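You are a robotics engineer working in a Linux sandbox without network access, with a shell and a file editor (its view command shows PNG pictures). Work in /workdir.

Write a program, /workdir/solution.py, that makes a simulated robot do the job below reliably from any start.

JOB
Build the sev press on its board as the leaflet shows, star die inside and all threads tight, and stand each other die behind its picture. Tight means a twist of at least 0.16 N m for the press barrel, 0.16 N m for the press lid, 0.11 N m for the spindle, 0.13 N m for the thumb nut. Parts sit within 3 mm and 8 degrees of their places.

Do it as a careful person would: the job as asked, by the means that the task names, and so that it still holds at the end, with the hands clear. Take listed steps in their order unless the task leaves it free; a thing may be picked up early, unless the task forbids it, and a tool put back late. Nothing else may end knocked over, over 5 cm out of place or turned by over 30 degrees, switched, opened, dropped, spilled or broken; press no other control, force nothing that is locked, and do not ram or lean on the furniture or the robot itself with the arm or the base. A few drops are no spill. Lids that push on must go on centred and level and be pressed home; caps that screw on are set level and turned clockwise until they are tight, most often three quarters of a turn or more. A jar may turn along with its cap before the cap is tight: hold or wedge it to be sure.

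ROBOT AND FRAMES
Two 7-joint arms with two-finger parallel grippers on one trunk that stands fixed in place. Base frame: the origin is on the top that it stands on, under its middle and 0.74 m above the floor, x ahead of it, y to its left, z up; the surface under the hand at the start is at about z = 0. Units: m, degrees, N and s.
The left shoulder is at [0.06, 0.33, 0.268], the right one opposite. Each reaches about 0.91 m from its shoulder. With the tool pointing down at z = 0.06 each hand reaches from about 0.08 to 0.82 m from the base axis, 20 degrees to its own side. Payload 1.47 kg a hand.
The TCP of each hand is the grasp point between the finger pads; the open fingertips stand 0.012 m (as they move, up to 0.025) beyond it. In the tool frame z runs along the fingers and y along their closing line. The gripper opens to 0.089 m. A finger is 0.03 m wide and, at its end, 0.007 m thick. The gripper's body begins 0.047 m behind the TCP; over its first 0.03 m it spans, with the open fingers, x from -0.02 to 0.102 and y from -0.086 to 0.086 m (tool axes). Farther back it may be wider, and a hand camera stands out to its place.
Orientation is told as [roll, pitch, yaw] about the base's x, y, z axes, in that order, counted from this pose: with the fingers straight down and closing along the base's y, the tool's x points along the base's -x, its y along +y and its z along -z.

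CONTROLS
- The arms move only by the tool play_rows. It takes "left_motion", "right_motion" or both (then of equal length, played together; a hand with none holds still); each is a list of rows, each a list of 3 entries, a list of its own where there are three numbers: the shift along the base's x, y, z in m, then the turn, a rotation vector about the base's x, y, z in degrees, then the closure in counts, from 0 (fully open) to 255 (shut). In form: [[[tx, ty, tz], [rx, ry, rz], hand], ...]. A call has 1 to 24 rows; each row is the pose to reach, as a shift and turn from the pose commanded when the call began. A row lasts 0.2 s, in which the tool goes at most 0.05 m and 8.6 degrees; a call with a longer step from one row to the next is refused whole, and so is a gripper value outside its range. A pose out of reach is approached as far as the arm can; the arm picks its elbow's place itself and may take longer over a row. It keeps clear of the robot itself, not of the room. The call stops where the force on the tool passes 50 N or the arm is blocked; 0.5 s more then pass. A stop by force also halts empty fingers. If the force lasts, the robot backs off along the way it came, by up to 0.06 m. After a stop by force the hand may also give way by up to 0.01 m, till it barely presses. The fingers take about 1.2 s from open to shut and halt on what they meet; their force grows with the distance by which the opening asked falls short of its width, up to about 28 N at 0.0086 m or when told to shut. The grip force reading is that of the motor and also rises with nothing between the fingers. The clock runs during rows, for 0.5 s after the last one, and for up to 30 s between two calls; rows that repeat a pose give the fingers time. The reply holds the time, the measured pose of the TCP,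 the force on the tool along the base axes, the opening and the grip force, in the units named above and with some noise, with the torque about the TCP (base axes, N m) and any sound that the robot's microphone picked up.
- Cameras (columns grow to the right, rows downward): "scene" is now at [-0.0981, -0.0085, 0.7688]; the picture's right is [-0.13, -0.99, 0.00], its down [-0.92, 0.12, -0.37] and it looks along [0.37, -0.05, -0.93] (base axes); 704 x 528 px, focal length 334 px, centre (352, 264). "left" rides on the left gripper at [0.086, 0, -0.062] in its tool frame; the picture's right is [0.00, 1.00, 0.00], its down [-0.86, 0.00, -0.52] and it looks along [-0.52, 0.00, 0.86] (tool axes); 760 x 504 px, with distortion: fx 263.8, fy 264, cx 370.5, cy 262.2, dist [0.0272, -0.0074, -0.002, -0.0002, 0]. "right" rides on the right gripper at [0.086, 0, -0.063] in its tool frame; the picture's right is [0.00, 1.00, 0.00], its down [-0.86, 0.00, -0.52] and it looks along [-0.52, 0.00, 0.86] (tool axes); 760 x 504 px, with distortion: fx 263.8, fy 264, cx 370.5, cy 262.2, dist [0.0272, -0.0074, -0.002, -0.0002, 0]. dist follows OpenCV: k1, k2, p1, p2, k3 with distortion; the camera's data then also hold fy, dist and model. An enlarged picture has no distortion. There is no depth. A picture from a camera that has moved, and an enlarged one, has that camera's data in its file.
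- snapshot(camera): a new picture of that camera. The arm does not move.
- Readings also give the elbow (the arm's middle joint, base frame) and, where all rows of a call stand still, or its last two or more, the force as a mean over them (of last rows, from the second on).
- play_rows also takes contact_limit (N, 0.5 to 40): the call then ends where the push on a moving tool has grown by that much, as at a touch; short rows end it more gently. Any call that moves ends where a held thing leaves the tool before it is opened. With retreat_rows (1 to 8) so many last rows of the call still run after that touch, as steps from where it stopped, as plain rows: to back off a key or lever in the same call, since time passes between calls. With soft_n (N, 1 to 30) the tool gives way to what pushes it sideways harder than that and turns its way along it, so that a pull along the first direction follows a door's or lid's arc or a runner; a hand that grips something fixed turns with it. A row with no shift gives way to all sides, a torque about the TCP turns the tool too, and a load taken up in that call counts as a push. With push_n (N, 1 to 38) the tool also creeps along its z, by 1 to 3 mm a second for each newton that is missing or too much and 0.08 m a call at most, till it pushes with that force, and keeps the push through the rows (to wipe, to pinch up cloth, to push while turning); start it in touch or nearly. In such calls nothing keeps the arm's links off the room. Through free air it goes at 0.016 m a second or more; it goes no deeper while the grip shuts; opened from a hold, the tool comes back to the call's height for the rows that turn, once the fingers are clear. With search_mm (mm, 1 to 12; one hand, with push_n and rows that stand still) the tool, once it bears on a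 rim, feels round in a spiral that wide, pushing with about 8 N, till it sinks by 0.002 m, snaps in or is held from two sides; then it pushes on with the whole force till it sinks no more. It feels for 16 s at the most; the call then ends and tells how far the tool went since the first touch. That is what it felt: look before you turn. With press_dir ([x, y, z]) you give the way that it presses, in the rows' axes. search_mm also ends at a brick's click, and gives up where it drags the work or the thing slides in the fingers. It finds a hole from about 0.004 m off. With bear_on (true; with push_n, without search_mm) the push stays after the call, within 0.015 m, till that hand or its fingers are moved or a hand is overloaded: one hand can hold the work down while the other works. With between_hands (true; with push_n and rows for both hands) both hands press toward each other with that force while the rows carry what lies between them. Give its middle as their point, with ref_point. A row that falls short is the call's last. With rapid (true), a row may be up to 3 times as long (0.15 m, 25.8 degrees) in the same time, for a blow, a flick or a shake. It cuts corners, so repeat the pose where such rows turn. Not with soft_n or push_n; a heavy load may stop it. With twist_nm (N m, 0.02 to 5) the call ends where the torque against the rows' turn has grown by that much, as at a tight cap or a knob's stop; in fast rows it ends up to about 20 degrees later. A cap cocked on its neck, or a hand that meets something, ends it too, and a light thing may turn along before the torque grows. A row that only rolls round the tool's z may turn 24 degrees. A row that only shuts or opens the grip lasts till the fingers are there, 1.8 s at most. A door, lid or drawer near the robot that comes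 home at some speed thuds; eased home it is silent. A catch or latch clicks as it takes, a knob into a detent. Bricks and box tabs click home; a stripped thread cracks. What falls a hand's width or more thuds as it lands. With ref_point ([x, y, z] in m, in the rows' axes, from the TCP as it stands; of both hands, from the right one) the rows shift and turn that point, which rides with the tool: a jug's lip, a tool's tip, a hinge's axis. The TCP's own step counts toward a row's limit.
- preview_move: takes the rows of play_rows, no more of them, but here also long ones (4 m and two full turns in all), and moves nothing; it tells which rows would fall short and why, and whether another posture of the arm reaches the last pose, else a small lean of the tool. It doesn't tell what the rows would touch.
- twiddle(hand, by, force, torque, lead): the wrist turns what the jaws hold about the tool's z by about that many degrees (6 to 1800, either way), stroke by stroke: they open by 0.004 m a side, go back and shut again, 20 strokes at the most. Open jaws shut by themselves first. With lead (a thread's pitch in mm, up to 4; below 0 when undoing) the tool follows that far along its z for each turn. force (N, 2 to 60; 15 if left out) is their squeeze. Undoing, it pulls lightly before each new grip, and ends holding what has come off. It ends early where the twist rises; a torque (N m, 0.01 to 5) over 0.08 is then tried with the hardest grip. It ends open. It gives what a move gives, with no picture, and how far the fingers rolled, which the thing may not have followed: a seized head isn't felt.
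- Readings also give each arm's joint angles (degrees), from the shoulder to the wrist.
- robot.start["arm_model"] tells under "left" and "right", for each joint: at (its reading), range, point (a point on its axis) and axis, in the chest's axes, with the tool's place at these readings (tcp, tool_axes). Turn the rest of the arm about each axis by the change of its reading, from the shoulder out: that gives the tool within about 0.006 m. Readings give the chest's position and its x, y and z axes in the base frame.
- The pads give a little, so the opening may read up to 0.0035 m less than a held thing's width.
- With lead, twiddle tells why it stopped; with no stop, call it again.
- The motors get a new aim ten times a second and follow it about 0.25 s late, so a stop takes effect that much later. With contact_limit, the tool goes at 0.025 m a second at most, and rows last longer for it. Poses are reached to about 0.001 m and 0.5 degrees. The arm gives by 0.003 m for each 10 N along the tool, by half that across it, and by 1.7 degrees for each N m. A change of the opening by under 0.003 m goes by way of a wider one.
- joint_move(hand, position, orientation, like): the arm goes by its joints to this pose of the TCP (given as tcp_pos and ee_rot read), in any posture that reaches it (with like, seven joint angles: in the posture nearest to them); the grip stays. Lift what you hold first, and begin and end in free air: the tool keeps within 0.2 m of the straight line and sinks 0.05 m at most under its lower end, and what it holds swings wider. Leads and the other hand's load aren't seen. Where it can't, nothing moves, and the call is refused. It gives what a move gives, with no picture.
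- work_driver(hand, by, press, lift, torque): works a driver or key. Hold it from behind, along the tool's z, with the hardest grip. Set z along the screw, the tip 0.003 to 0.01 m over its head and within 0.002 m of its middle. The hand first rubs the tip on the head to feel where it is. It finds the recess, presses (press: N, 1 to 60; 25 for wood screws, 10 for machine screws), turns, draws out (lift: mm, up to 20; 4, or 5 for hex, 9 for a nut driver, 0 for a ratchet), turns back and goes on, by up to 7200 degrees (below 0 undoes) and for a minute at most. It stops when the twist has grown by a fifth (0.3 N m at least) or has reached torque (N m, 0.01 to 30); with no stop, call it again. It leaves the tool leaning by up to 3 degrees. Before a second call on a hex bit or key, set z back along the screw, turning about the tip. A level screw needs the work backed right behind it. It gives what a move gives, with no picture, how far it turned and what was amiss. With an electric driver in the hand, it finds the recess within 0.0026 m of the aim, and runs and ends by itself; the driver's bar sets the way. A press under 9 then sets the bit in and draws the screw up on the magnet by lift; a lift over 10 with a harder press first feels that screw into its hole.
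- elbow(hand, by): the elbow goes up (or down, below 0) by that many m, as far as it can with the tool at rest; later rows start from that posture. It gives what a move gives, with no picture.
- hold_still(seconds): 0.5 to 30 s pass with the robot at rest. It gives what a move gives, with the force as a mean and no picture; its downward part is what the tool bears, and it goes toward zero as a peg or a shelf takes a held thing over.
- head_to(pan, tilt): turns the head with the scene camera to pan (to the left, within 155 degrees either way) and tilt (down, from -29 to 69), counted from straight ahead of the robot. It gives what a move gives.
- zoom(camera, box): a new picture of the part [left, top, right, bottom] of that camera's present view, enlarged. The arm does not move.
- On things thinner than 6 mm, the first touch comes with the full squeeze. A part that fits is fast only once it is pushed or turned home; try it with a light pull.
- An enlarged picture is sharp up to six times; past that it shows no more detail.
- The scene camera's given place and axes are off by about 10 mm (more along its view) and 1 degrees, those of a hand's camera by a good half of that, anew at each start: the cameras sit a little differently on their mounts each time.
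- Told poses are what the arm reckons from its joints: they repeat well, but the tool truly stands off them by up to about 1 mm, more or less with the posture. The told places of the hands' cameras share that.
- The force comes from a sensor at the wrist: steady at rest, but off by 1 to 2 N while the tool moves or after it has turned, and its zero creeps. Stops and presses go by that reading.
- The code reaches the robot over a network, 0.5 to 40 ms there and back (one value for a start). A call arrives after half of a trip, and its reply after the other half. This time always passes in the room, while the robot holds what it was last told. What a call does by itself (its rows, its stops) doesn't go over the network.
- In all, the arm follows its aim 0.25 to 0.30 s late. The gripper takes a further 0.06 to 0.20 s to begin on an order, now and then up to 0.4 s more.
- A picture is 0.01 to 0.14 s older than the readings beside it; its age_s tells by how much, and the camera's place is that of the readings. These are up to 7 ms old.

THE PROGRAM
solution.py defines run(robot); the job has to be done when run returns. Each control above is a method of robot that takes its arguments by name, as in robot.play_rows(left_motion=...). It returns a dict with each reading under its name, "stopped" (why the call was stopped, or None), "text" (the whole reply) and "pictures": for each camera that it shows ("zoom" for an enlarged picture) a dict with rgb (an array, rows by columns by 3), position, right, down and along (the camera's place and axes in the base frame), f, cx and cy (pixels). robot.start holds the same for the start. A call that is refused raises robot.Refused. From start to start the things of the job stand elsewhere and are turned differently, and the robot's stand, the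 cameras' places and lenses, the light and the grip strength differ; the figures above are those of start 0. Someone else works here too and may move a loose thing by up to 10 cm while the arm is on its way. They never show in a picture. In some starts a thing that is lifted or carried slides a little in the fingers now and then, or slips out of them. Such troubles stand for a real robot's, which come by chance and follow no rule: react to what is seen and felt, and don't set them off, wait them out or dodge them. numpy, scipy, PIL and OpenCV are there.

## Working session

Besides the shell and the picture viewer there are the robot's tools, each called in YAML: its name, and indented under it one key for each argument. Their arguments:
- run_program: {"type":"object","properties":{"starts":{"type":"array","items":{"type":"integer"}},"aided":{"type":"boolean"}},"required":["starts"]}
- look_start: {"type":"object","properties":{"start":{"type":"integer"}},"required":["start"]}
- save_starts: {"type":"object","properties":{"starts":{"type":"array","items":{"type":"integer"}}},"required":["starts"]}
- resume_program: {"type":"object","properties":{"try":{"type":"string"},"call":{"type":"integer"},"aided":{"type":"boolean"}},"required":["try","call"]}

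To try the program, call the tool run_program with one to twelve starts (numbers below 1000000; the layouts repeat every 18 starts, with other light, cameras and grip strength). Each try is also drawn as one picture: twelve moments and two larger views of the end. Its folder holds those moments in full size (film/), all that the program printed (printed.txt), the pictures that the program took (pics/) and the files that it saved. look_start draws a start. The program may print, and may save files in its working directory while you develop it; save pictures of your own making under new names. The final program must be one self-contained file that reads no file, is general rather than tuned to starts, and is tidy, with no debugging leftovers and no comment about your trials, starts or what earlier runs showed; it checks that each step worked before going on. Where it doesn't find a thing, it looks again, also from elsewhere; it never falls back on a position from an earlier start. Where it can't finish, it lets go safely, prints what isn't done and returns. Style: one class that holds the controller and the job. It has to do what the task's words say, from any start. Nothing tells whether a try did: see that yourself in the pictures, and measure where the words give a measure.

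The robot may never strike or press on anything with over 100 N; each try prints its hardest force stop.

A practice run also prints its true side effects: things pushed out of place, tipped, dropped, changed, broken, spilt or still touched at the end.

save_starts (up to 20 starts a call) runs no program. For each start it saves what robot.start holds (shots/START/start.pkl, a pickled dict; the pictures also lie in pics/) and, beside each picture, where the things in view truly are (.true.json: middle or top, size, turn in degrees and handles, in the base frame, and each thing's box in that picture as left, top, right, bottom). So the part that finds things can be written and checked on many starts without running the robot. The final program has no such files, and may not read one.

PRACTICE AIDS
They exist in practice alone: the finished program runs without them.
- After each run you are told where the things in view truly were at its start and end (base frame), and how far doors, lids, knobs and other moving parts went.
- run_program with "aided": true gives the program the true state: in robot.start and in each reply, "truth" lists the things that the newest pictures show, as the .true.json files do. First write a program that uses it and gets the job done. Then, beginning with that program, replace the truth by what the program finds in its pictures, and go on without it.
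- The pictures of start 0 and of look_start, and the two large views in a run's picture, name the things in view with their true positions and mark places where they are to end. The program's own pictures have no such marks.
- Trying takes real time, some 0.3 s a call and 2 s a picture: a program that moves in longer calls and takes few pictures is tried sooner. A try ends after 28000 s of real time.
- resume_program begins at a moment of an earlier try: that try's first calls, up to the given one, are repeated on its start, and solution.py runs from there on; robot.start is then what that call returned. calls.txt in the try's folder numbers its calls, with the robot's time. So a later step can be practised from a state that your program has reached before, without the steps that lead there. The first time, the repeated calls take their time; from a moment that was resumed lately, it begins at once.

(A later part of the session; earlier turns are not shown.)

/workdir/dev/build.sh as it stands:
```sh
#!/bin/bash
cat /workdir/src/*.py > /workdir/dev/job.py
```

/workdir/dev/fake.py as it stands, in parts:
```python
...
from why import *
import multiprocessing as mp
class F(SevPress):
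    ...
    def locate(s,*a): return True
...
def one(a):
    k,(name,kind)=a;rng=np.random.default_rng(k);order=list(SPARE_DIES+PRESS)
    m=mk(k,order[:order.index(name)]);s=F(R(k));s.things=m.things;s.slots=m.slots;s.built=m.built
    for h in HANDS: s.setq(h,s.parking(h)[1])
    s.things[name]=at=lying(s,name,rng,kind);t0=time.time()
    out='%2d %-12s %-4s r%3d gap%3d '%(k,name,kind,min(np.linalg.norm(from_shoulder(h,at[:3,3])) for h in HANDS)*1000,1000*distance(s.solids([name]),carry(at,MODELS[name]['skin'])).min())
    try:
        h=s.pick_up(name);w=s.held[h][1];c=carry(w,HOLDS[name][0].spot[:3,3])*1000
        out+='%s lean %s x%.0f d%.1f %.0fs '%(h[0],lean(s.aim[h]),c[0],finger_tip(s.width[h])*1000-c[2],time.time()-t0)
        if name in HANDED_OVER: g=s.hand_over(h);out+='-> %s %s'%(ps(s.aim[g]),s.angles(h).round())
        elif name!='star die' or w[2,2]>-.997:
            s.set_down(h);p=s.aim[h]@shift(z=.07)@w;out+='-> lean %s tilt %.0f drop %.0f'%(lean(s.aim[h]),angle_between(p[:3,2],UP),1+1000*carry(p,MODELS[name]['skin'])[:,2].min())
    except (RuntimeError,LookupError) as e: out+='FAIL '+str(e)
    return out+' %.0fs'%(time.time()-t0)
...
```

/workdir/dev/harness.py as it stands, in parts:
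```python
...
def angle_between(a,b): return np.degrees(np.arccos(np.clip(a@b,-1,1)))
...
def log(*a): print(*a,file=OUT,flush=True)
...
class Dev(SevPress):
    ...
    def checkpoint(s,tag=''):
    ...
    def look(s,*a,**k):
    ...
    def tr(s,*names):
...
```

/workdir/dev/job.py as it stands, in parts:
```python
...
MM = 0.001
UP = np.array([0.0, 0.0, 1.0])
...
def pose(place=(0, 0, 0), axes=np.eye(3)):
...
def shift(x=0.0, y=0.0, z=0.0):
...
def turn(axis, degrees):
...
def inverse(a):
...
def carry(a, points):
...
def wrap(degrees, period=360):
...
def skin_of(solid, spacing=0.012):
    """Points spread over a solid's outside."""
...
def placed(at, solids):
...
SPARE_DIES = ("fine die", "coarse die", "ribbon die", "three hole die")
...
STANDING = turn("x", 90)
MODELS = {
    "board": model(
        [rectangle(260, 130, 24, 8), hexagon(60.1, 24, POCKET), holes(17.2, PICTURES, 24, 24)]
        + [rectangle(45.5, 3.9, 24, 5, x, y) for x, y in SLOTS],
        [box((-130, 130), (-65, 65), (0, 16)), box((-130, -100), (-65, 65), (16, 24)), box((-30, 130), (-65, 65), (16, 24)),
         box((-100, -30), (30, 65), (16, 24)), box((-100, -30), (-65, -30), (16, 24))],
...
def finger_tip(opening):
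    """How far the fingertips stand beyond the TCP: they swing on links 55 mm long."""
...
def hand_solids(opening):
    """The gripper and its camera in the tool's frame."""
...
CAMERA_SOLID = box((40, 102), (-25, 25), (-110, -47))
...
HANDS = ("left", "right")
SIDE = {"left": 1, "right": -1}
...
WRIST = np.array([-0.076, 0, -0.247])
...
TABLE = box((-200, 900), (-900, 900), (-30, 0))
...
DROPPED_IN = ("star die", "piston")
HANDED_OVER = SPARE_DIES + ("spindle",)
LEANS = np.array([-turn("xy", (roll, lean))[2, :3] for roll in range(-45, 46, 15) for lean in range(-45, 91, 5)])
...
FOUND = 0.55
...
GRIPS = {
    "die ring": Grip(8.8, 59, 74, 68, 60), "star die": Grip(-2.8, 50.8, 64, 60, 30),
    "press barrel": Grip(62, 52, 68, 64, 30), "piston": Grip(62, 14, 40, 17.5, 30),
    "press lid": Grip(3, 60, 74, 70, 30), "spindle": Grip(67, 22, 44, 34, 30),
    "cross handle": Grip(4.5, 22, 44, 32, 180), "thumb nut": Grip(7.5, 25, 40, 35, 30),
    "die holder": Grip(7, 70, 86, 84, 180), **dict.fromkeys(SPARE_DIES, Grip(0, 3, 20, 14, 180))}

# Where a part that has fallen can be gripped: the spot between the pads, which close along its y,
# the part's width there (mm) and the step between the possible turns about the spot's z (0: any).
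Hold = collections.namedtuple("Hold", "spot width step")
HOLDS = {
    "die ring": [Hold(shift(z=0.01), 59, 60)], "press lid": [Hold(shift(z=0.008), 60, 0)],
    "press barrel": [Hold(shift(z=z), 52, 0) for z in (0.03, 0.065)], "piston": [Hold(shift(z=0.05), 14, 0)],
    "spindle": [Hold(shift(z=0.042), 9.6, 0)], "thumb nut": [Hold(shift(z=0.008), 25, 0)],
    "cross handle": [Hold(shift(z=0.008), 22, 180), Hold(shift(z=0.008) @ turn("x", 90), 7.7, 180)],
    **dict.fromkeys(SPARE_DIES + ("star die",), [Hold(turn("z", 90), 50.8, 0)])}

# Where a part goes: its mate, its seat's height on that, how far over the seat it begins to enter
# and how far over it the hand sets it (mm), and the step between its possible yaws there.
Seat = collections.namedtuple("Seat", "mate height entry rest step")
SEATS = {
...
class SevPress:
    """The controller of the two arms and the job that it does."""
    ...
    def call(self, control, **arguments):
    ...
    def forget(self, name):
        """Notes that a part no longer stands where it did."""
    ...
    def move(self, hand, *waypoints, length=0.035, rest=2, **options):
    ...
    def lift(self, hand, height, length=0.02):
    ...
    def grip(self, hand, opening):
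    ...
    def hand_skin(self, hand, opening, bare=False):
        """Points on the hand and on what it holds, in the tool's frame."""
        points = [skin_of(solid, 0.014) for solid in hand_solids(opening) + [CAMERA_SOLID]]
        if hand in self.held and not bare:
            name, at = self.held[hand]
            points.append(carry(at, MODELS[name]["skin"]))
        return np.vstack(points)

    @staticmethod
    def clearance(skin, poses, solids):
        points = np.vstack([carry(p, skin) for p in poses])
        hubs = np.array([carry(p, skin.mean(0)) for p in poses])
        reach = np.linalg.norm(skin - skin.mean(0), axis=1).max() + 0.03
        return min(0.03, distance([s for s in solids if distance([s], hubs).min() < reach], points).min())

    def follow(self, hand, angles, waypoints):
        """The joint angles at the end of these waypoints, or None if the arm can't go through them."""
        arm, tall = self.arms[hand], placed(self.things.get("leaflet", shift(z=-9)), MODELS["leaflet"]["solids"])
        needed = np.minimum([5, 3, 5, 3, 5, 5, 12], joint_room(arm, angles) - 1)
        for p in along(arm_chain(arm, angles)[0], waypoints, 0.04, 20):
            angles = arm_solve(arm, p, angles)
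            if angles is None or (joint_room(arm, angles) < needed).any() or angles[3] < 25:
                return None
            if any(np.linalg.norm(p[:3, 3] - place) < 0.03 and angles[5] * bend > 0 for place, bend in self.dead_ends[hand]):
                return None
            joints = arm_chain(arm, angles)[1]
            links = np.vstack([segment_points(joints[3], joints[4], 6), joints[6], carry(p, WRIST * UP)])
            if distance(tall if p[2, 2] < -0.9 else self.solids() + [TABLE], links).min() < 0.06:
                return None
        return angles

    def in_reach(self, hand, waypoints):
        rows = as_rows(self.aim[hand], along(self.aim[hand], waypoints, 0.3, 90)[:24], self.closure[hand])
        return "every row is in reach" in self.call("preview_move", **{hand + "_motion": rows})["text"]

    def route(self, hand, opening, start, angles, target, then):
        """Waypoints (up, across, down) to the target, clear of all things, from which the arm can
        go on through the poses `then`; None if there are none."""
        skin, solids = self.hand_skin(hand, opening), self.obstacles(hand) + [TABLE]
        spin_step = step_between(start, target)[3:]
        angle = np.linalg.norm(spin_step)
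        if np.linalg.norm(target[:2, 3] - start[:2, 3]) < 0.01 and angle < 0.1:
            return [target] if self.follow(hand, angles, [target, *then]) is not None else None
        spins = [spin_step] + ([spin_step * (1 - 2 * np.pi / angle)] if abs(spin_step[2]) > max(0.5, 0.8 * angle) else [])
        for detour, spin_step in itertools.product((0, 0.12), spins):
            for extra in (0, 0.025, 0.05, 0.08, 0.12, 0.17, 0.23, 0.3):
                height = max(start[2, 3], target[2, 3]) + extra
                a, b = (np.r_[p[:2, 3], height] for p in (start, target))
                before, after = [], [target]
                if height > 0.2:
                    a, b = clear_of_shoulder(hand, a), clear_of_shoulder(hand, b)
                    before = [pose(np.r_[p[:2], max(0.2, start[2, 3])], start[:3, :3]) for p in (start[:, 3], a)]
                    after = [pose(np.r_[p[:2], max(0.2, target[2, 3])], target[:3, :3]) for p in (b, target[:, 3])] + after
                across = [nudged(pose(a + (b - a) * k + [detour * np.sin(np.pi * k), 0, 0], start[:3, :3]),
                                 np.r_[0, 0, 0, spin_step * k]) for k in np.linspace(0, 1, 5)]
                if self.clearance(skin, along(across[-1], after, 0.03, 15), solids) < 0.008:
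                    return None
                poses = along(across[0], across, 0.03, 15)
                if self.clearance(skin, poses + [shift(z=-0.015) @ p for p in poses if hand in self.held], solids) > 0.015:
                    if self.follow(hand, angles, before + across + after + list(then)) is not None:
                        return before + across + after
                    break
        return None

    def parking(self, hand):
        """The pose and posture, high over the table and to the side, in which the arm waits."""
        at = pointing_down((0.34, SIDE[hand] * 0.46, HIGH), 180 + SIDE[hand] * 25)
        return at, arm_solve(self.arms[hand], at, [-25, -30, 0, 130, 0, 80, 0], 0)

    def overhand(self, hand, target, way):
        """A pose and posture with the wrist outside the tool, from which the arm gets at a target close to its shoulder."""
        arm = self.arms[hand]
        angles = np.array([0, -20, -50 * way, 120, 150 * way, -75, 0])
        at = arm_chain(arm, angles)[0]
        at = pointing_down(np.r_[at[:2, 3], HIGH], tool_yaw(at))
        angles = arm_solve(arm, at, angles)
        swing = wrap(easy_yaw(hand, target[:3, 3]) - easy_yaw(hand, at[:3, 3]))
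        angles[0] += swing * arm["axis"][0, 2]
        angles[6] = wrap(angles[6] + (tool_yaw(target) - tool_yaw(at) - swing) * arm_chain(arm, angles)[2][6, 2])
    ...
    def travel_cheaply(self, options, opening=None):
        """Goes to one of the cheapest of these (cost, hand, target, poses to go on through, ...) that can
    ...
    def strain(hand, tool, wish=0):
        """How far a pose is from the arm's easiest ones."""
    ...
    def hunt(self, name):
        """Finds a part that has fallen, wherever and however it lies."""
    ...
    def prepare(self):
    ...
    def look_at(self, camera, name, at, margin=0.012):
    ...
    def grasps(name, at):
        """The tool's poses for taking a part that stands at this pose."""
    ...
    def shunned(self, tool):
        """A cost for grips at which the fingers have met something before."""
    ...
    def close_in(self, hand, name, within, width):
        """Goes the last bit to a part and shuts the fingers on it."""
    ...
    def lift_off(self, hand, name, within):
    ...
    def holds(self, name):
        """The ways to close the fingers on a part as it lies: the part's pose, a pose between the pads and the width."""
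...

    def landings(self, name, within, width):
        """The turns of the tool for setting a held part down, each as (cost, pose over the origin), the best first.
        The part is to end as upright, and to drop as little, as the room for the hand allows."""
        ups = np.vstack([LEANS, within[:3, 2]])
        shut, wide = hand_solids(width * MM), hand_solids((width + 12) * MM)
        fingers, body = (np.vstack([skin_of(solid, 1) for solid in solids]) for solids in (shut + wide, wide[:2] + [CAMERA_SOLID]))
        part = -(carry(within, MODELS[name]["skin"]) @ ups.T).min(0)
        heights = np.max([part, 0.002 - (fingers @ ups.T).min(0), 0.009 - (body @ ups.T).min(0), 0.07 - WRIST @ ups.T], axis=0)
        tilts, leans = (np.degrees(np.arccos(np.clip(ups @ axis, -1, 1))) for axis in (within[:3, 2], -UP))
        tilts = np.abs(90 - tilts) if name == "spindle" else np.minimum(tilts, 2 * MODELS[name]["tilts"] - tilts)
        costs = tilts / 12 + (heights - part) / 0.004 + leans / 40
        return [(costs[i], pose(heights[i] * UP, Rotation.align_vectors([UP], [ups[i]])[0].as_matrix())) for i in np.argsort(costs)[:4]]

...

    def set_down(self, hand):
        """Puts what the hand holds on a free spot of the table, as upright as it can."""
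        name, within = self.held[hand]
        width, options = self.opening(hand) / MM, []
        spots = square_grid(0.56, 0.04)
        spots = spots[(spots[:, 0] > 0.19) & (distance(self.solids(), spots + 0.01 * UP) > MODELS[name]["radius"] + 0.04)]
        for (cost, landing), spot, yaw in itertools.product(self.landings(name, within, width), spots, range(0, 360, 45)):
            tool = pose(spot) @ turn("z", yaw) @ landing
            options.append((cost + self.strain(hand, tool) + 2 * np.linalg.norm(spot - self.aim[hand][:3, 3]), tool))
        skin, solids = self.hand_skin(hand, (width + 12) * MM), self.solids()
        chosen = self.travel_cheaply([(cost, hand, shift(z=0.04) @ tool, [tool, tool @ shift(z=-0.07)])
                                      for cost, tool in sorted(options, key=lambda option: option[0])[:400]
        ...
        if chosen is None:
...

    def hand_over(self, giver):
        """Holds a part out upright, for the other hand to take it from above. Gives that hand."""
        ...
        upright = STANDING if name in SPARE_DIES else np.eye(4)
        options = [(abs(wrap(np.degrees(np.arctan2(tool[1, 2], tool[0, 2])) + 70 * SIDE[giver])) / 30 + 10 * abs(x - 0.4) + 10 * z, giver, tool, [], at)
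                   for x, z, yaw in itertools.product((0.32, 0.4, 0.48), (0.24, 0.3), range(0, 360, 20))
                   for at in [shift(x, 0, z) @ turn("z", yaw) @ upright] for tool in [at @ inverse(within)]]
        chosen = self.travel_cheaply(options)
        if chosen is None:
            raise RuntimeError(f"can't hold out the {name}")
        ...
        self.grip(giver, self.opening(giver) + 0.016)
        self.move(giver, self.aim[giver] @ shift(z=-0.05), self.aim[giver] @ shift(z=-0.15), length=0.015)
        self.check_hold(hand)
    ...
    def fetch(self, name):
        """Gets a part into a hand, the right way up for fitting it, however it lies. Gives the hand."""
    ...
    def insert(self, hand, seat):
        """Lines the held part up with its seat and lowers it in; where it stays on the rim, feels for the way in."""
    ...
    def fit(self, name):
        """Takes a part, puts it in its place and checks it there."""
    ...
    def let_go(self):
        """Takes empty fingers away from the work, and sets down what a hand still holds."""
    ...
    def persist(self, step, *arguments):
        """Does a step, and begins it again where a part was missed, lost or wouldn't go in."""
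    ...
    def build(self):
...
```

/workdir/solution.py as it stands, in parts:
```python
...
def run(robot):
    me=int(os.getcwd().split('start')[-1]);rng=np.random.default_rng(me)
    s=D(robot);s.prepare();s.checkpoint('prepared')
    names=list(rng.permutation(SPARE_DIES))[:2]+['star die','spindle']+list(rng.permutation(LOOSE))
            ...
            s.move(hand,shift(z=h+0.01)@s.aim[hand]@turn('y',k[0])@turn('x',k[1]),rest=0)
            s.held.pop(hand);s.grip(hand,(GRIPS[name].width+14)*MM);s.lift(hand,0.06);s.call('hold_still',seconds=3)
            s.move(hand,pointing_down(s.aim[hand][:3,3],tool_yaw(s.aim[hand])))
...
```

```bash
cd /workdir; cat > dev/ed.py <<'E'
class Ed:
    def __init__(s,f): s.p='/workdir/src/'+{'a':'a_geometry','b':'b_models','c':'c_vision','d':'d_arm','e':'e_controller','f':'f_job'}[f]+'.py';s.s=open(s.p).read()
    def rep(s,a,b):
        assert s.s.count(a)==1,(s.s.count(a),a);s.s=s.s.replace(a,b);s.save()
    def span(s,a,b,new):
        i=s.s.index(a);j=s.s.index(b,i+1);s.s=s.s[:i]+new+s.s[j:];s.save()
    def save(s):
        open(s.p,'w').write(s.s)
        import os;os.system('/workdir/dev/build.sh')
E
cd dev; python - <<'E'
from ed import Ed
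e=Ed('e')
e.span('# Where a part that has fallen','# Where a part goes:','''# Where a part that has fallen can be gripped: the spot between the pads, which close along its y,
# the part's width there (mm) and the step between the possible turns about the spot's z (0: any).
Hold = collections.namedtuple("Hold", "spot width step")
HOLDS = {
    "die ring": [Hold(shift(z=0.01), 59, 60)], "press lid": [Hold(shift(z=0.008), 60, 0)],
    "press barrel": [Hold(shift(z=z), 52, 0) for z in (0.03, 0.065)],
    "piston": [Hold(shift(z=z), 14, 0) for z in (0.035, 0.055)],
    "spindle": [Hold(shift(z=0.045), 9.6, 0), Hold(shift(z=0.03), 9.6, 0)],
    "thumb nut": [Hold(shift(z=0.008), 25, 0), Hold(shift(z=0.0098) @ turn("x", 90), 19.6, 180)],
    "cross handle": [Hold(shift(z=0.008), 22, 180), Hold(shift(z=0.008) @ turn("x", 90), 7.7, 180)],
    **dict.fromkeys(SPARE_DIES + ("star die",), [Hold(turn("z", 90), 50.8, 0)])}

''')
e.rep('HANDED_OVER = SPARE_DIES + ("spindle",)','SLENDER = SPARE_DIES + ("spindle",)\nPASSABLE = SLENDER + ("die ring", "press lid")')
f=Ed('f')
f.span('    def landings(self','    def set_down(','''    @staticmethod
    def landings(name, within, width):
        """The turns of the tool for setting a held part down, each as (cost, pose over the origin), the best first.
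        The part is to end as upright, and to drop as little, as the room for the hand allows."""
        ups = np.vstack([LEANS, within[:3, 2]])
        shut, wide = hand_solids(width * MM), hand_solids((width + 12) * MM)
        fingers, body = (np.vstack([skin_of(solid, 1) for solid in solids]) for solids in (shut + wide, wide[:2] + [CAMERA_SOLID]))
        part = -(carry(within, MODELS[name]["skin"]) @ ups.T).min(0)
        heights = np.max([part, 0.002 - (fingers @ ups.T).min(0), 0.009 - (body @ ups.T).min(0), 0.07 - WRIST @ ups.T], axis=0)
        tilts, leans = (np.degrees(np.arccos(np.clip(ups @ axis, -1, 1))) for axis in (within[:3, 2], -UP))
        tilts = np.abs(90 - tilts) if name == "spindle" else np.minimum(tilts, 2 * MODELS[name]["tilts"] - tilts)
        costs = tilts / 12 + (heights - part) / 0.004 + leans / 40
        return [(costs[i], pose(heights[i] * UP, Rotation.align_vectors([UP], [ups[i]])[0].as_matrix())) for i in np.argsort(costs)[:4]]

    def outlook(self, name, within, width):
        """The cost of standing up a part that is held in this way, and whether that goes by way of the other hand."""
        landing = np.inf if name in SLENDER else self.landings(name, within, width)[0][0]
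        upright = STANDING if name in SPARE_DIES else np.eye(4)
        tool = upright @ inverse(within)
        if name in PASSABLE and abs(tool[2, 2]) < 0.6:
            skin, giver = self.hand_skin(None, GRIPS[name].coming * MM), placed(tool, hand_solids(width * MM) + [CAMERA_SOLID])
            room = max(self.clearance(skin, [taker], giver) for taker in self.grasps(name, upright))
            passing = 4 + 300 * max(0, 0.01 - room) + 3 * abs(tool[2, 2])
            if room > 0.004 and passing < landing:
                return passing, True
        return landing, False

    def ways_to_grip(self, name, opening):
        """For each hold that leaves room for the hand, the best place on the pads: (cost, tool, part in the tool, width)."""
        skin, solids, others = self.hand_skin(None, opening), self.solids() + [TABLE], self.solids(without=[name]) + [TABLE]
        for at, middle, width in self.holds(name):
            ways, pads = [], np.vstack([skin_of(solid, 0.006) for solid in hand_solids(width * MM)[2::4]])
            for x, depth in itertools.product((-0.009, 0, 0.009), (0.0018, 0.004, 0.007, 0.011)):
                tool = middle @ shift(x=x, z=depth - finger_tip(width * MM))
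                if self.clearance(pads, [tool], others) > -0.0005:
                    room = self.clearance(skin, [tool @ shift(z=-back) for back in (0, 0.025, 0.05)], solids)
                    cost = 300 * max(0, 0.006 - room) + 30 * abs(x) + 0.008 / depth + 2 * (1 + tool[2, 2]) + self.shunned(tool)
                    ways += [(cost, tool, inverse(tool) @ at)] if room > 0.0015 else []
            ways = [(cost + self.outlook(name, within, width)[0], tool, within, width)
                    for cost, tool, within in sorted(ways, key=lambda way: way[0])[:4]]
            if ways and min(way[0] for way in ways) < np.inf:
                yield min(ways, key=lambda way: way[0])

    def pick_up(self, name):
        """Lifts a part that lies or has no room, gripped so that it can be stood up. Gives the hand."""
        for margin in (18, 8):
            opening = (HOLDS[name][0].width + margin) * MM
            chosen = self.travel_cheaply([(cost + self.strain(hand, tool) / 2, hand, tool @ shift(z=-0.08), [tool], within, width)
                                          for cost, tool, within, width in self.ways_to_grip(name, opening) for hand in HANDS], opening)
            if chosen:
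                break
        else:
            raise RuntimeError(f"can't get at the {name}")
        _, hand, _, (tool,), within, width = chosen
        self.things[name] = tool @ within
        if not self.locate(hand, name, 0.01):
            self.forget(name)
            raise LookupError(f"the {name} isn't where it was")
        self.close_in(hand, name, within, width)
        self.lift_off(hand, name, within)
        return hand

''')
f.span('        options = [(abs(wrap(np.degrees(np.arctan2(tool[1, 2]','        chosen = self.travel_cheaply(options)\n','''        options = [(abs(wrap(np.degrees(np.arctan2(tool[1, 2], tool[0, 2])) + 85 * SIDE[giver])) / 30 + 10 * abs(x - 0.45) + 10 * z,
                    giver, tool, [tool @ shift(z=-0.13)], at)
                   for x, z, yaw in itertools.product((0.33, 0.39, 0.45), (0.2, 0.25, 0.3), range(0, 360, 15))
                   for at in [shift(x, -0.04 * SIDE[giver], z) @ turn("z", yaw) @ upright] for tool in [at @ inverse(within)]]
''')
f.rep('self.aim[giver] @ shift(z=-0.05), self.aim[giver] @ shift(z=-0.15), length=0.015','self.aim[giver] @ shift(z=-0.13), length=0.015')
f.rep('''            if name in HANDED_OVER:
                return self.hand_over(hand)
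            if name == "star die" and self.held[hand][1][2, 2] < -0.997:
''','''            within = self.held[hand][1]
            if self.outlook(name, within, self.width[hand] / MM)[1]:
                return self.hand_over(hand)
            if name == "star die" and within[2, 2] < -0.997:
''')
E
sed -i "s/if name in HANDED_OVER: g=/if s.outlook(name,w,s.width[h]*1000)[1]: g=/; s/^import multiprocessing as mp/import multiprocessing as mp,warnings;warnings.simplefilter('ignore')/" fake.py
export OMP_NUM_THREADS=1 OPENBLAS_NUM_THREADS=1; time python fake.py "[0,5]" all
```

```text
 0 thumb nut    side r316 gap  5 FAIL can't get at the thumb nut 2s
 5 thumb nut    side r387 gap 54 l lean 0/0 x-9 d7.0 2s -> lean 59/0 tilt 30 drop 0 3s
 0 thumb nut    inv  r319 gap  5 r lean -15/0 x-9 d4.0 2s -> lean 60/-7 tilt 104 drop 0 4s
 5 thumb nut    inv  r381 gap 54 l lean 60/0 x-9 d4.0 4s -> lean -20/0 tilt 100 drop 0 5s
 0 die ring     side r352 gap 13 r lean 45/30 x-9 d7.0 2s -> lean -20/0 tilt 25 drop -0 3s
 5 die ring     side r223 gap 91 l lean -15/30 x-0 d4.0 2s -> lean 59/0 tilt 15 drop 0 3s
 0 die ring     inv  r352 gap 10 r lean -30/0 x9 d7.0 2s -> lean 59/0 tilt 90 drop 0 3s
 5 die ring     inv  r221 gap 78 l lean 60/0 x-9 d7.0 2s -> (450.0 -40.0 329.8 y30.0 t-0.0,-0.0) [-10.  34.  10. 131.  95. 114.  16.] 5s
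 0 press lid    side r215 gap 33 r lean -15/0 x-0 d11.0 1s -> (450.0 40.0 223.8 y-15.0 t-0.0,0.0) [-40.  31.  37. 149.  97.  87.   3.] 1s
 5 press lid    side r347 gap 73 l lean -30/0 x-9 d11.0 2s -> lean 49/0 tilt 10 drop 1 2s
 0 press lid    inv  r228 gap 22 r lean 60/0 x0 d7.0 6s -> (450.0 40.0 323.8 y-15.0 t-0.0,0.0) [ -2.  25.   4. 149. 109. 117.   6.] 10s
 5 press lid    inv  r357 gap 57 r lean 60/0 x-9 d11.0 5s -> (450.0 40.0 323.8 y0.0 t-0.0,0.0) [-10.  34.  10. 131.  96. 114.  16.] 7s
 0 press barrel side r219 gap 88 r lean 44/0 x25 d-13.7 2s -> lean -45/0 tilt 0 drop -0 3s
 5 press barrel side r276 gap 23 r lean -30/0 x-0 d11.0 1s -> lean 59/0 tilt 180 drop 0 2s
 0 piston       side r438 gap 22 l lean -30/0 x0 d7.0 2s -> lean 65/6 tilt 10 drop -0 3s
 5 piston       side r322 gap  3 FAIL can't get at the piston 2s
 0 spindle      side r287 gap 10 r lean 0/0 x-0 d4.0 1s -> (450.0 40.0 292.0 y-30.0 t-0.0,0.0) [-28.   2.  25. 138.  83.  87.  40.] 2s
 5 spindle      side r542 gap  5 r lean 0/0 x-9 d4.0 1s -> (450.0 40.0 292.0 y-90.0 t-0.0,0.0) [-13.   3.   9. 138.  83.  87.  38.] 2s
 0 cross handle edge r211 gap 12 r lean 0/0 x0 d7.0 1s -> lean 14/44 tilt 46 drop -0 2s
 5 cross handle edge r538 gap 51 l lean 0/0 x0 d7.0 1s -> lean 14/-44 tilt 134 drop -0 1s
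 0 star die     flat r262 gap  5 r lean 0/0 x0 d1.8 1s  1s
 5 star die     flat r398 gap 11 r lean 0/0 x0 d1.8 1s  1s
 0 fine die     flat r211 gap 11 r lean 0/0 x0 d1.8 3s -> (450.0 40.0 224.5 y-15.0 t-0.0,0.0) [-18.   2.  17. 156. 102.  85.  21.] 4s
 5 fine die     flat r325 gap  0 r lean 0/0 x0 d1.8 1s -> (450.0 40.0 224.5 y0.0 t-0.0,0.0) [-13.  16.   9. 137.  85.  90.  27.] 2s
 0 ribbon die   flat r299 gap 19 r lean 0/0 x0 d1.8 2s -> (450.0 40.0 224.5 y-15.0 t-0.0,0.0) [-10.   2.   9. 156. 102.  85.  21.] 2s
 5 ribbon die   flat r438 gap  3 r lean 0/0 x0 d1.8 1s -> (450.0 40.0 224.5 y0.0 t-0.0,0.0) [-28.  17.  24. 137.  83.  86.  28.] 1s
26 cases; longest 10
real	0m39.214s
user	1m15.839s
sys	0m0.518s
```

```bash
cd /workdir; cat > dev/rec.py <<'E'
import sys; sys.path.insert(0,'/workdir/dev')
from harness import *
class D(Dev):
    def lift_off(s,hand,name,within):
        SevPress.lift_off(s,hand,name,within);s.tr(name)
        if name in s.todrop:
            s.todrop.remove(name);rng=s.rng;slim=name in SLENDER+('star die',)
            k=rng.uniform(0.5,1,2)*rng.choice([-1,1],2)*(14 if slim else 32)
            s.move(hand,shift(z=rng.uniform(0.03,0.08))@s.aim[hand]@turn('y',k[0])@turn('x',k[1]),rest=0)
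            s.held.pop(hand);s.grip(hand,(GRIPS[name].width+14)*MM);s.lift(hand,0.05);s.call('hold_still',seconds=2)
            s.checkpoint('dropped '+name);raise LookupError('dropped')
    def settle(s,name,at):
        SevPress.settle(s,name,at);t=s.truth[name];at=s.things[name]
        log('FOUND',name,'err',np.round((carry(at,MODELS[name]['middle'])-t['centre'])*1000,1),'tilt %.0f true %.0f'%(angle_between(at[:3,2],UP),t['tilt']),'z%.0f'%(t['centre'][2]*1000),s.carrier.get(name,''))
    def trial(s,name):
        try:
            if name in SPARE_DIES: s.fit(name);s.built.append(name);log('RESULT',name,'fitted');return
            h=s.fetch(name);s.look_at(h,name,s.tool(h)@s.held[h][1]);t=s.truth[name]
            log('RESULT',name,'err',np.round((carry(s.tool(h)@s.held[h][1],MODELS[name]['middle'])-t['centre'])*1000,1),'tilt',t['tilt'])
            s.set_down(h)
        except LookupError as e:
            if 'dropped' not in str(e): log('TROUBLE',name,repr(e));s.checkpoint('trouble')
            raise
def go(s,names):
    for name in names:
        try:
            s.persist(s.trial,name)
            if name not in s.things: s.hunt(name)
        except Exception as e:
            log(traceback.format_exc());log('RESULT',name,'FAILED',e);s.checkpoint('failed');s.look(s.robot.h);s.tr(name)
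            try: s.let_go()
            except Exception: log(traceback.format_exc());s.held.clear()
@guarded
def run(robot):
    me=int(os.getcwd().split('start')[-1])
    s=D(robot);s.rng=np.random.default_rng(me);s.todrop=[];s.prepare();s.persist(s.draw_out)
    names=[[SPARE_DIES[me%4],'thumb nut','press lid','spindle'],['star die','die ring','piston',SPARE_DIES[me%4]],['cross handle','press barrel','spindle','thumb nut']][me%3]
    s.todrop=list(names);s.checkpoint('prepared');go(s,names)
E
sed -i "s/^QUIET={/QUIET={'obstacles','forget','shut','shunned','holds','outlook','ways_to_grip','travel_cheaply','overviews','views_around','unexplained','strays','measure_lying','home_of','search_lying',/" dev/harness.py
cat > dev/rs.sh <<'E'
#!/bin/bash
for d in /workdir/runs/$(printf %03d $1)_*; do echo "== $(basename $d)"; grep 'TROUBLE\|^FOUND\|^RESULT\|CHECKPOINT.*\(dropped\|trouble\)\|^real\|REFUSED\|> hand_over\|> pick_up' $d/out.txt | sed 's/CHECKPOINT//; s/ real [0-9]*$//; s/press //; s/LookupError//; s/^ *> //; s/  */ /g' | tr '\n' ';' | sed 's/; [0-9]* dropped/\n&/g'; echo; done
E
chmod +x dev/rs.sh; cp dev/rec.py solution.py
```

```text
(no output)
```

run_program:
  starts: [0,1,2,5,9,16]
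  aided: true

```text
start 0: the program ran to its end; ended at 1679 s after 1074 calls; force stops 1, the hardest at 50 N; side effects: none; picture: runs/030_start0/film.png
truly, at the start (base frame, m): press board middle [0.193, -0.095, 0.012], turned -89.0 degrees; die ring middle [0.334, 0.004, 0.01], turned -114.0 degrees; fine die middle [0.301, -0.31, 0.029], turned -90.0 degrees; coarse die middle [0.181, -0.31, 0.029], turned -90.0 degrees; ribbon die middle [0.361, -0.311, 0.029], turned -90.0 degrees; three hole die middle [0.241, -0.31, 0.029], turned -90.0 degrees; star die middle [0.261, -0.462, 0.026], turned -81.0 degrees; piston middle [0.417, 0.103, 0.037], turned 88.0 degrees; cross handle middle [0.134, 0.084, 0.008], turned 19.0 degrees; press barrel middle [0.285, 0.353, 0.048], turned 51.0 degrees; press lid middle [0.037, 0.183, 0.014], turned 149.0 degrees; spindle middle [0.34, -0.449, 0.062], turned -81.0 degrees; thumb nut middle [0.258, 0.127, 0.01], turned -106.0 degrees; sev press leaflet middle [0.524, -0.153, 0.133], turned -93.0 degrees; die holder middle [0.271, -0.31, 0.009], turned -90.0 degrees; parts holder middle [0.301, -0.455, 0.02], turned -81.0 degrees
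truly, at the end (base frame, m): press board middle [0.193, -0.095, 0.012], turned -89.0 degrees; die ring middle [0.334, 0.004, 0.01], turned -114.0 degrees; fine die middle [0.234, -0.119, 0.036], turned 91.0 degrees; coarse die middle [0.208, -0.306, 0.03], turned -90.0 degrees; ribbon die middle [0.39, -0.305, 0.029], turned -90.0 degrees; three hole die middle [0.268, -0.306, 0.03], turned -90.0 degrees; star die middle [0.261, -0.462, 0.026], turned -81.0 degrees; piston middle [0.417, 0.103, 0.037], turned 88.0 degrees; cross handle middle [0.129, 0.083, 0.008], turned 19.0 degrees; press barrel middle [0.285, 0.353, 0.048], turned 51.0 degrees; press lid middle [0.44, 0.359, 0.014], turned -132.0 degrees; spindle middle [0.52, 0.162, 0.009], turned 25.0 degrees; thumb nut middle [0.234, 0.049, 0.012], turned 103.0 degrees; parts holder middle [0.301, -0.455, 0.02], turned -81.0 degrees; die holder middle [0.298, -0.306, 0.009], turned -90.0 degrees; sev press leaflet middle [0.524, -0.153, 0.133], turned -93.0 degrees

start 1: the program ran to its end; ended at 653 s after 388 calls; force stops 0; side effects: none; picture: runs/030_start1/film.png
truly, at the start (base frame, m): press board middle [0.297, 0.061, 0.012], turned -95.0 degrees; die ring middle [0.325, 0.349, 0.01], turned -50.0 degrees; fine die middle [0.346, -0.154, 0.029], turned -101.0 degrees; coarse die middle [0.228, -0.131, 0.029], turned -101.0 degrees; ribbon die middle [0.405, -0.165, 0.029], turned -101.0 degrees; three hole die middle [0.287, -0.142, 0.029], turned -101.0 degrees; star die middle [0.289, -0.321, 0.026], turned -67.0 degrees; piston middle [0.301, 0.254, 0.037], turned -69.0 degrees; cross handle middle [0.462, 0.169, 0.008], turned 51.0 degrees; press barrel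 middle [0.143, 0.224, 0.048], turned -127.0 degrees; press lid middle [0.29, 0.523, 0.014], turned -83.0 degrees; spindle middle [0.362, -0.29, 0.062], turned -67.0 degrees; thumb nut middle [0.507, 0.418, 0.01], turned -147.0 degrees; die holder middle [0.316, -0.148, 0.009], turned -101.0 degrees; parts holder middle [0.326, -0.305, 0.02], turned -67.0 degrees; sev press leaflet middle [0.641, 0.106, 0.133], turned -93.0 degrees
truly, at the end (base frame, m): press board middle [0.297, 0.061, 0.012], turned -95.0 degrees; die ring middle [0.439, 0.48, 0.01], turned -35.0 degrees; fine die middle [0.347, -0.154, 0.03], turned -101.0 degrees; coarse die middle [0.328, -0.034, 0.035], turned 85.0 degrees; ribbon die middle [0.406, -0.165, 0.03], turned -101.0 degrees; three hole die middle [0.29, -0.143, 0.029], turned -101.0 degrees; star die middle [0.438, 0.32, 0.002], turned 1.0 degrees; piston middle [0.359, 0.4, 0.037], turned 12.0 degrees; cross handle middle [0.462, 0.169, 0.008], turned 51.0 degrees; press barrel middle [0.143, 0.224, 0.048], turned -127.0 degrees; press lid middle [0.29, 0.523, 0.014], turned -83.0 degrees; spindle middle [0.362, -0.29, 0.062], turned -67.0 degrees; thumb nut middle [0.507, 0.418, 0.01], turned -147.0 degrees; die holder middle [0.317, -0.149, 0.009], turned -101.0 degrees; parts holder middle [0.326, -0.305, 0.02], turned -67.0 degrees; sev press leaflet middle [0.641, 0.106, 0.133], turned -93.0 degrees

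start 2: the program ran to its end; ended at 650 s after 346 calls; force stops 0; side effects: sev nut is still touched; picture: runs/030_start2/film.png
truly, at the start (base frame, m): press board middle [0.311, 0.012, 0.012], turned -112.0 degrees; die ring middle [0.298, 0.338, 0.01], turned -17.0 degrees; fine die middle [0.34, -0.215, 0.029], turned -66.0 degrees; coarse die middle [0.231, -0.264, 0.029], turned -66.0 degrees; ribbon die middle [0.395, -0.19, 0.029], turned -66.0 degrees; three hole die middle [0.286, -0.24, 0.029], turned -66.0 degrees; star die middle [0.26, -0.363, 0.026], turned -94.0 degrees; piston middle [0.147, 0.216, 0.037], turned 174.0 degrees; cross handle middle [0.324, 0.195, 0.008], turned 3.0 degrees; press barrel middle [0.487, 0.343, 0.048], turned 177.0 degrees; press lid middle [0.497, 0.04, 0.014], turned 83.0 degrees; spindle middle [0.34, -0.368, 0.062], turned -94.0 degrees; thumb nut middle [0.257, 0.253, 0.01], turned 160.0 degrees; die holder middle [0.313, -0.227, 0.009], turned -66.0 degrees; parts holder middle [0.3, -0.366, 0.02], turned -94.0 degrees; sev press leaflet middle [0.658, 0.003, 0.133], turned -94.0 degrees
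truly, at the end (base frame, m): press board middle [0.311, 0.011, 0.012], turned -112.0 degrees; die ring middle [0.298, 0.338, 0.01], turned -17.0 degrees; fine die middle [0.34, -0.215, 0.029], turned -66.0 degrees; coarse die middle [0.231, -0.264, 0.029], turned -66.0 degrees; ribbon die middle [0.395, -0.19, 0.029], turned -66.0 degrees; three hole die middle [0.286, -0.24, 0.029], turned -66.0 degrees; star die middle [0.26, -0.363, 0.026], turned -94.0 degrees; piston middle [0.147, 0.216, 0.037], turned 174.0 degrees; cross handle middle [0.302, 0.288, 0.011], turned -11.0 degrees; press barrel middle [0.48, 0.319, 0.048], turned 165.0 degrees; press lid middle [0.497, 0.04, 0.014], turned 83.0 degrees; spindle middle [0.318, -0.42, 0.014], turned 55.0 degrees; thumb nut middle [0.266, 0.257, 0.086], turned 153.0 degrees

start 5: the program ran to its end; ended at 560 s after 359 calls; force stops 0; side effects: none; picture: runs/030_start5/film.png
truly, at the start (base frame, m): press board middle [0.365, -0.197, 0.012], turned -96.0 degrees; die ring middle [0.137, 0.146, 0.01], turned -53.0 degrees; fine die middle [0.383, -0.43, 0.029], turned -77.0 degrees; coarse die middle [0.266, -0.456, 0.029], turned -77.0 degrees; ribbon die middle [0.442, -0.416, 0.029], turned -77.0 degrees; three hole die middle [0.325, -0.443, 0.029], turned -77.0 degrees; star die middle [0.435, -0.569, 0.026], turned -91.0 degrees; piston middle [0.233, -0.121, 0.037], turned -57.0 degrees; cross handle middle [0.464, 0.046, 0.008], turned 161.0 degrees; press barrel middle [0.097, 0.016, 0.048], turned -48.0 degrees; press lid middle [0.323, 0.153, 0.014], turned 74.0 degrees; spindle middle [0.515, -0.57, 0.062], turned -91.0 degrees; thumb nut middle [0.22, -0.014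, 0.01], turned 161.0 degrees; sev press leaflet middle [0.646, -0.267, 0.133], turned -96.0 degrees; die holder middle [0.354, -0.436, 0.009], turned -77.0 degrees; parts holder middle [0.475, -0.57, 0.02], turned -91.0 degrees
truly, at the end (base frame, m): press board middle [0.365, -0.197, 0.012], turned -96.0 degrees; die ring middle [0.137, 0.146, 0.01], turned -53.0 degrees; fine die middle [0.383, -0.43, 0.029], turned -77.0 degrees; coarse die middle [0.266, -0.456, 0.029], turned -77.0 degrees; ribbon die middle [0.442, -0.416, 0.029], turned -77.0 degrees; three hole die middle [0.325, -0.443, 0.029], turned -77.0 degrees; star die middle [0.435, -0.57, 0.026], turned -91.0 degrees; piston middle [0.233, -0.121, 0.037], turned -57.0 degrees; cross handle middle [0.439, 0.24, 0.008], turned 166.0 degrees; press barrel middle [0.399, 0.04, 0.048], turned -68.0 degrees; press lid middle [0.323, 0.153, 0.014], turned 74.0 degrees; spindle middle [0.619, -0.457, 0.012], turned 87.0 degrees; thumb nut middle [0.22, -0.014, 0.01], turned 161.0 degrees; die holder middle [0.354, -0.436, 0.009], turned -77.0 degrees; header post middle [0.363, 0.69, 0.099], turned -90.0 degrees; header post middle [0.413, 0.69, 0.099], turned -90.0 degrees

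start 9: the program ran to its end; ended at 879 s after 487 calls; force stops 1, the hardest at 55 N; side effects: none; picture: runs/030_start9/film.png
truly, at the start (base frame, m): press board middle [0.338, 0.07, 0.012], turned -90.0 degrees; die ring middle [0.4, 0.498, 0.01], turned -136.0 degrees; fine die middle [0.324, -0.154, 0.029], turned -101.0 degrees; coarse die middle [0.207, -0.131, 0.029], turned -101.0 degrees; ribbon die middle [0.383, -0.166, 0.029], turned -101.0 degrees; three hole die middle [0.265, -0.142, 0.029], turned -101.0 degrees; star die middle [0.238, -0.319, 0.026], turned -63.0 degrees; piston middle [0.206, 0.202, 0.037], turned 172.0 degrees; cross handle middle [0.27, 0.328, 0.008], turned -45.0 degrees; press barrel middle [0.469, 0.11, 0.048], turned -22.0 degrees; press lid middle [0.375, 0.298, 0.014], turned 171.0 degrees; spindle middle [0.309, -0.283, 0.062], turned -63.0 degrees; thumb nut middle [0.395, 0.396, 0.01], turned -170.0 degrees; die holder middle [0.295, -0.148, 0.009], turned -101.0 degrees; sev press leaflet middle [0.628, 0.157, 0.133], turned -87.0 degrees; parts holder middle [0.273, -0.301, 0.02], turned -63.0 degrees
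truly, at the end (base frame, m): press board middle [0.338, 0.07, 0.012], turned -90.0 degrees; die ring middle [0.4, 0.498, 0.01], turned -136.0 degrees; fine die middle [0.333, -0.156, 0.029], turned -101.0 degrees; coarse die middle [0.378, -0.022, 0.035], turned 90.0 degrees; ribbon die middle [0.395, -0.166, 0.029], turned -100.0 degrees; three hole die middle [0.276, -0.146, 0.029], turned -100.0 degrees; star die middle [0.238, -0.319, 0.026], turned -63.0 degrees; piston middle [0.206, 0.202, 0.037], turned 172.0 degrees; cross handle middle [0.303, 0.377, 0.008], turned -44.0 degrees; press barrel middle [0.474, 0.157, 0.048], turned -26.0 degrees; press lid middle [0.4, 0.319, 0.014], turned 138.0 degrees; spindle middle [0.375, -0.169, 0.026], turned -27.0 degrees; thumb nut middle [0.439, 0.399, 0.01], turned 163.0 degrees; sev press leaflet middle [0.63, 0.157, 0.133], turned -87.0 degrees

start 16: the program ran to its end; ended at 836 s after 475 calls; force stops 0; side effects: none; picture: runs/030_start16/film.png
truly, at the start (base frame, m): press board middle [0.326, -0.118, 0.012], turned -79.0 degrees; die ring middle [0.316, 0.297, 0.01], turned -145.0 degrees; fine die middle [0.393, -0.339, 0.029], turned -81.0 degrees; coarse die middle [0.275, -0.359, 0.029], turned -81.0 degrees; ribbon die middle [0.453, -0.329, 0.029], turned -81.0 degrees; three hole die middle [0.334, -0.349, 0.029], turned -81.0 degrees; star die middle [0.232, -0.48, 0.026], turned -100.0 degrees; piston middle [0.307, 0.171, 0.037], turned -3.0 degrees; cross handle middle [0.472, 0.075, 0.008], turned -74.0 degrees; press barrel middle [0.155, 0.192, 0.048], turned -82.0 degrees; press lid middle [0.158, 0.073, 0.014], turned 159.0 degrees; spindle middle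 [0.311, -0.494, 0.062], turned -100.0 degrees; thumb nut middle [0.326, 0.083, 0.01], turned -68.0 degrees; parts holder middle [0.271, -0.487, 0.02], turned -100.0 degrees; die holder middle [0.364, -0.344, 0.009], turned -81.0 degrees; sev press leaflet middle [0.617, -0.226, 0.133], turned -83.0 degrees
truly, at the end (base frame, m): press board middle [0.326, -0.118, 0.012], turned -79.0 degrees; die ring middle [0.52, -0.561, 0.01], turned 168.0 degrees; fine die middle [0.424, -0.322, 0.02], turned -62.0 degrees; coarse die middle [0.275, -0.358, 0.03], turned -81.0 degrees; ribbon die middle [0.455, -0.329, 0.029], turned -81.0 degrees; three hole die middle [0.334, -0.349, 0.029], turned -81.0 degrees; star die middle [0.439, -0.481, 0.002], turned -150.0 degrees; piston middle [0.44, 0.239, 0.037], turned -21.0 degrees; cross handle middle [0.472, 0.075, 0.008], turned -74.0 degrees; press barrel middle [0.155, 0.192, 0.048], turned -82.0 degrees; press lid middle [0.158, 0.073, 0.014], turned 159.0 degrees; spindle middle [0.311, -0.494, 0.062], turned -100.0 degrees; thumb nut middle [0.326, 0.083, 0.01], turned -68.0 degrees; die holder middle [0.364, -0.344, 0.009], turned -81.0 degrees; sev press leaflet middle [0.617, -0.226, 0.133], turned -83.0 degrees; parts holder middle [0.271, -0.487, 0.02], turned -100.0 degrees
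```

```bash
cd /workdir; dev/rs.sh 30
```

```text
== 030_start0
 81 dropped fine die;FOUND fine die err [ 1.2 1. -0.5] tilt 0 true 90 z20 ;pick_up fine die;hand_over right;RESULT fine die fitted
; 150 dropped thumb nut;FOUND thumb nut err [-0.5 1.3 1.3] tilt 19 true 87 z12 ;pick_up thumb nut;TROUBLE thumb nut ("the thumb nut isn't where it was"); 195 trouble;FOUND thumb nut err [-0.3 1.1 1.1] tilt 20 true 87 z12 ;pick_up thumb nut;TROUBLE thumb nut ("the thumb nut isn't where it was"); 268 trouble;FOUND thumb nut err [-0.4 1.3 1.2] tilt 20 true 87 z12 ;pick_up thumb nut;TROUBLE thumb nut ("the thumb nut isn't where it was"); 341 trouble;FOUND thumb nut err [-0.2 1.2 1.3] tilt 19 true 87 z12 ;pick_up thumb nut;TROUBLE thumb nut ("the thumb nut isn't where it was"); 414 trouble;FOUND thumb nut err [-0.3 1.1 1.4] tilt 21 true 87 z12 ;pick_up thumb nut;TROUBLE thumb nut ("the thumb nut isn't where it was"); 487 trouble;FOUND thumb nut err [-0.3 1.1 1.2] tilt 19 true 87 z12 ;pick_up thumb nut;TROUBLE thumb nut ("the thumb nut isn't where it was"); 560 trouble;FOUND thumb nut err [-0.3 1. 1.2] tilt 20 true 87 z12 ;pick_up thumb nut;TROUBLE thumb nut ("the thumb nut isn't where it was"); 613 trouble;FOUND thumb nut err [-0.3 1. 1.2] tilt 21 true 87 z12 ;pick_up thumb nut;TROUBLE thumb nut ("the thumb nut isn't where it was"); 686 trouble;FOUND thumb nut err [-0.2 1.2 1.2] tilt 20 true 87 z12 ;pick_up thumb nut;TROUBLE thumb nut ("the thumb nut isn't where it was"); 759 trouble;FOUND thumb nut err [-0.4 1.4 0.9] tilt 20 true 87 z12 ;pick_up thumb nut;TROUBLE thumb nut ("the thumb nut isn't where it was"); 812 trouble;FOUND thumb nut err [-0.4 1. 1.2] tilt 21 true 87 z12 ;pick_up thumb nut;TROUBLE thumb nut ("the thumb nut isn't where it was"); 865 trouble;RESULT thumb nut FAILED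 the thumb nut isn't where it was;TROUBLE lid ('the left arm fell short'); 904 trouble;FOUND lid err [ 0.3 0.8 -0.1] tilt 0 true 0 z14 ;RESULT lid err [-0.3 0. -0. ] tilt 0;FOUND lid err [ 0. 0.9 -0.1] tilt 0 true 0 z14 
; 978 dropped spindle;FOUND spindle err [ 1.4 -0.9 -1.6] tilt 49 true 49 z35 ;pick_up spindle;hand_over right;RESULT spindle err [ 0.5 0.9 -0.5] tilt 1;RESULT spindle FAILED the left arm was stopped on its way: stopped in row 13 (left hand): the force on the tool passed its limit at 50 N (the readings are from after the stop); the commanded pose is now the measured one;real 1417;
== 030_start1
 64 dropped star die;FOUND star die err [ 0.2 -1. -0.3] tilt 16 true 16 z9 ;pick_up star die;FOUND star die err [ 1.6 -0. -0.5] tilt 0 true 0 z2 ;pick_up star die;RESULT star die err [ 1.1 -1.1 -0.6] tilt 0;FOUND star die err [ 1.1 -0.6 -0.5] tilt 0 true 0 z2 
; 165 dropped die ring;FOUND die ring err [ 1.2 -0.7 -0. ] tilt 0 true 0 z10 ;TROUBLE die ring ('the die ring slipped out of the fingers'); 192 trouble;FOUND die ring err [1. 0. 0.] tilt 0 true 0 z10 ;RESULT die ring err [ 1.7 -0.8 -0.5] tilt 0;FOUND die ring err [ 1.2 -0. 0. ] tilt 0 true 0 z10 
; 262 dropped piston;FOUND piston err [ 0.8 -1.2 -1.1] tilt 0 true 0 z37 ;RESULT piston err [ 0.8 -1.2 -1.5] tilt 1;FOUND piston err [ 1.1 -0.8 -1. ] tilt 0 true 0 z37 
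; 329 dropped coarse die;FOUND coarse die err [-0.3 -0.1 -0.5] tilt 0 true 90 z20 ;pick_up coarse die;hand_over right;RESULT coarse die fitted;real 699;
== 030_start16
 65 dropped star die;FOUND star die err [ 0.9 0.3 -0.5] tilt 0 true 0 z26 parts holder;RESULT star die err [ 1.1 1.7 -0.3] tilt 0;FOUND star die err [ 0.7 1.1 -0.5] tilt 0 true 0 z2 
; 134 dropped die ring;FOUND die ring err [-0. -0.1 0. ] tilt 180 true 180 z10 ;pick_up die ring;hand_over left;RESULT die ring err [-0.1 1.1 -0. ] tilt 1;FOUND die ring err [0.7 0.8 0. ] tilt 0 true 0 z10 
; 217 dropped piston;FOUND piston err [-0.4 -0. 0.8] tilt 106 true 103 z15 ;pick_up piston;TROUBLE piston ("the piston isn't where it was"); 277 trouble;FOUND piston err [-0.7 0.1 0.9] tilt 107 true 103 z15 ;pick_up piston;TROUBLE piston ("the piston isn't where it was"); 330 trouble;FOUND piston err [-0.6 -0.9 -0.6] tilt 104 true 103 z15 ;pick_up piston;FOUND piston err [ 0. 0.5 -1.1] tilt 0 true 0 z37 ;RESULT piston err [-0.3 0.6 -0.6] tilt 0;FOUND piston err [ 0.3 0.6 -1. ] tilt 0 true 0 z37 
; 456 dropped fine die;FOUND fine die err [ 0.7 1.1 -0.5] tilt 0 true 90 z20 ;pick_up fine die;RESULT fine die FAILED can't get at the fine die;real 792;
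== 030_start2
 78 dropped cross handle;FOUND cross handle err [-0.8 -0.8 0.3] tilt 90 true 90 z11 ;pick_up cross handle;TROUBLE cross handle ('the fingers met something at the cross handle'); 99 trouble;FOUND cross handle err [-0.5 -0.7 0. ] tilt 90 true 90 z11 ;pick_up cross handle;FOUND cross handle err [-0.2 0.7 -0.3] tilt 90 true 90 z11 ;pick_up cross handle;TROUBLE cross handle ('the fingers missed the cross handle'); 148 trouble;FOUND cross handle err [ 0.1 -0.5 -0.1] tilt 90 true 90 z11 ;pick_up cross handle;RESULT cross handle FAILED can't get at the cross handle
; 183 dropped barrel;FOUND barrel err [-0.1 0.1 -1.7] tilt 0 true 0 z48 ;RESULT barrel err [-0.1 0.7 -0.9] tilt 0;FOUND barrel err [-0.4 0.2 -1.7] tilt 0 true 0 z48 
; 249 dropped spindle;FOUND spindle err [-1.3 0.4 -0.2] tilt 94 true 96 z14 ;pick_up spindle;RESULT spindle FAILED can't get at the spindle;TROUBLE thumb nut ('the right arm fell short'); 333 trouble;RESULT thumb nut FAILED the right arm fell short;real 729;
== 030_start5
 75 dropped cross handle;FOUND cross handle err [ 0.2 1.2 -0.6] tilt 0 true 0 z8 ;RESULT cross handle err [-1.1 0.2 -0.7] tilt 0;FOUND cross handle err [-0. 1. -0.6] tilt 0 true 0 z8 ;TROUBLE barrel ('the right arm fell short'); 139 trouble;FOUND barrel err [ 0.3 0.8 -1.7] tilt 0 true 0 z48 ;RESULT barrel err [-0.3 -0. -0.4] tilt 0;FOUND barrel err [-0.2 0.6 -1.7] tilt 0 true 0 z48 
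; 232 dropped spindle;TROUBLE spindle ('the right arm fell short'); 301 trouble;TROUBLE spindle ('the right arm fell short'); 308 trouble;RESULT spindle FAILED the right arm fell short;TROUBLE thumb nut ('the right arm fell short'); 334 trouble;RESULT thumb nut FAILED the right arm fell short;real 582;
== 030_start9
 71 dropped coarse die;FOUND coarse die err [ 0.2 0.4 -0.8] tilt 26 true 116 z13 ;pick_up coarse die;hand_over left;RESULT coarse die fitted
; 140 dropped thumb nut;FOUND thumb nut err [ 0.4 0.5 -0.2] tilt 0 true 0 z10 ;RESULT thumb nut err [1.1 0.4 0.1] tilt 0;FOUND thumb nut err [ 0.4 0.3 -0.2] tilt 0 true 0 z10 
; 218 dropped lid;FOUND lid err [ 0.1 0.8 -0.7] tilt 44 true 43 z31 ;pick_up lid;FOUND lid err [ 0. 0.3 -0.1] tilt 0 true 0 z14 ;RESULT lid err [-0.4 -0.3 -0.2] tilt 0;FOUND lid err [ 0. 0.9 -0.1] tilt 0 true 0 z14 
; 321 dropped spindle;FOUND spindle err [-0.5 -0.1 1. ] tilt 83 true 83 z26 ;pick_up spindle;TROUBLE spindle ('the fingers met something at the spindle'); 414 trouble;RESULT spindle FAILED the right arm was stopped on its way: stopped in row 24 (right hand): the force on the tool passed its limit at 55 N (the readings are from after the stop); the commanded pose is now the measured one;real 887;
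```

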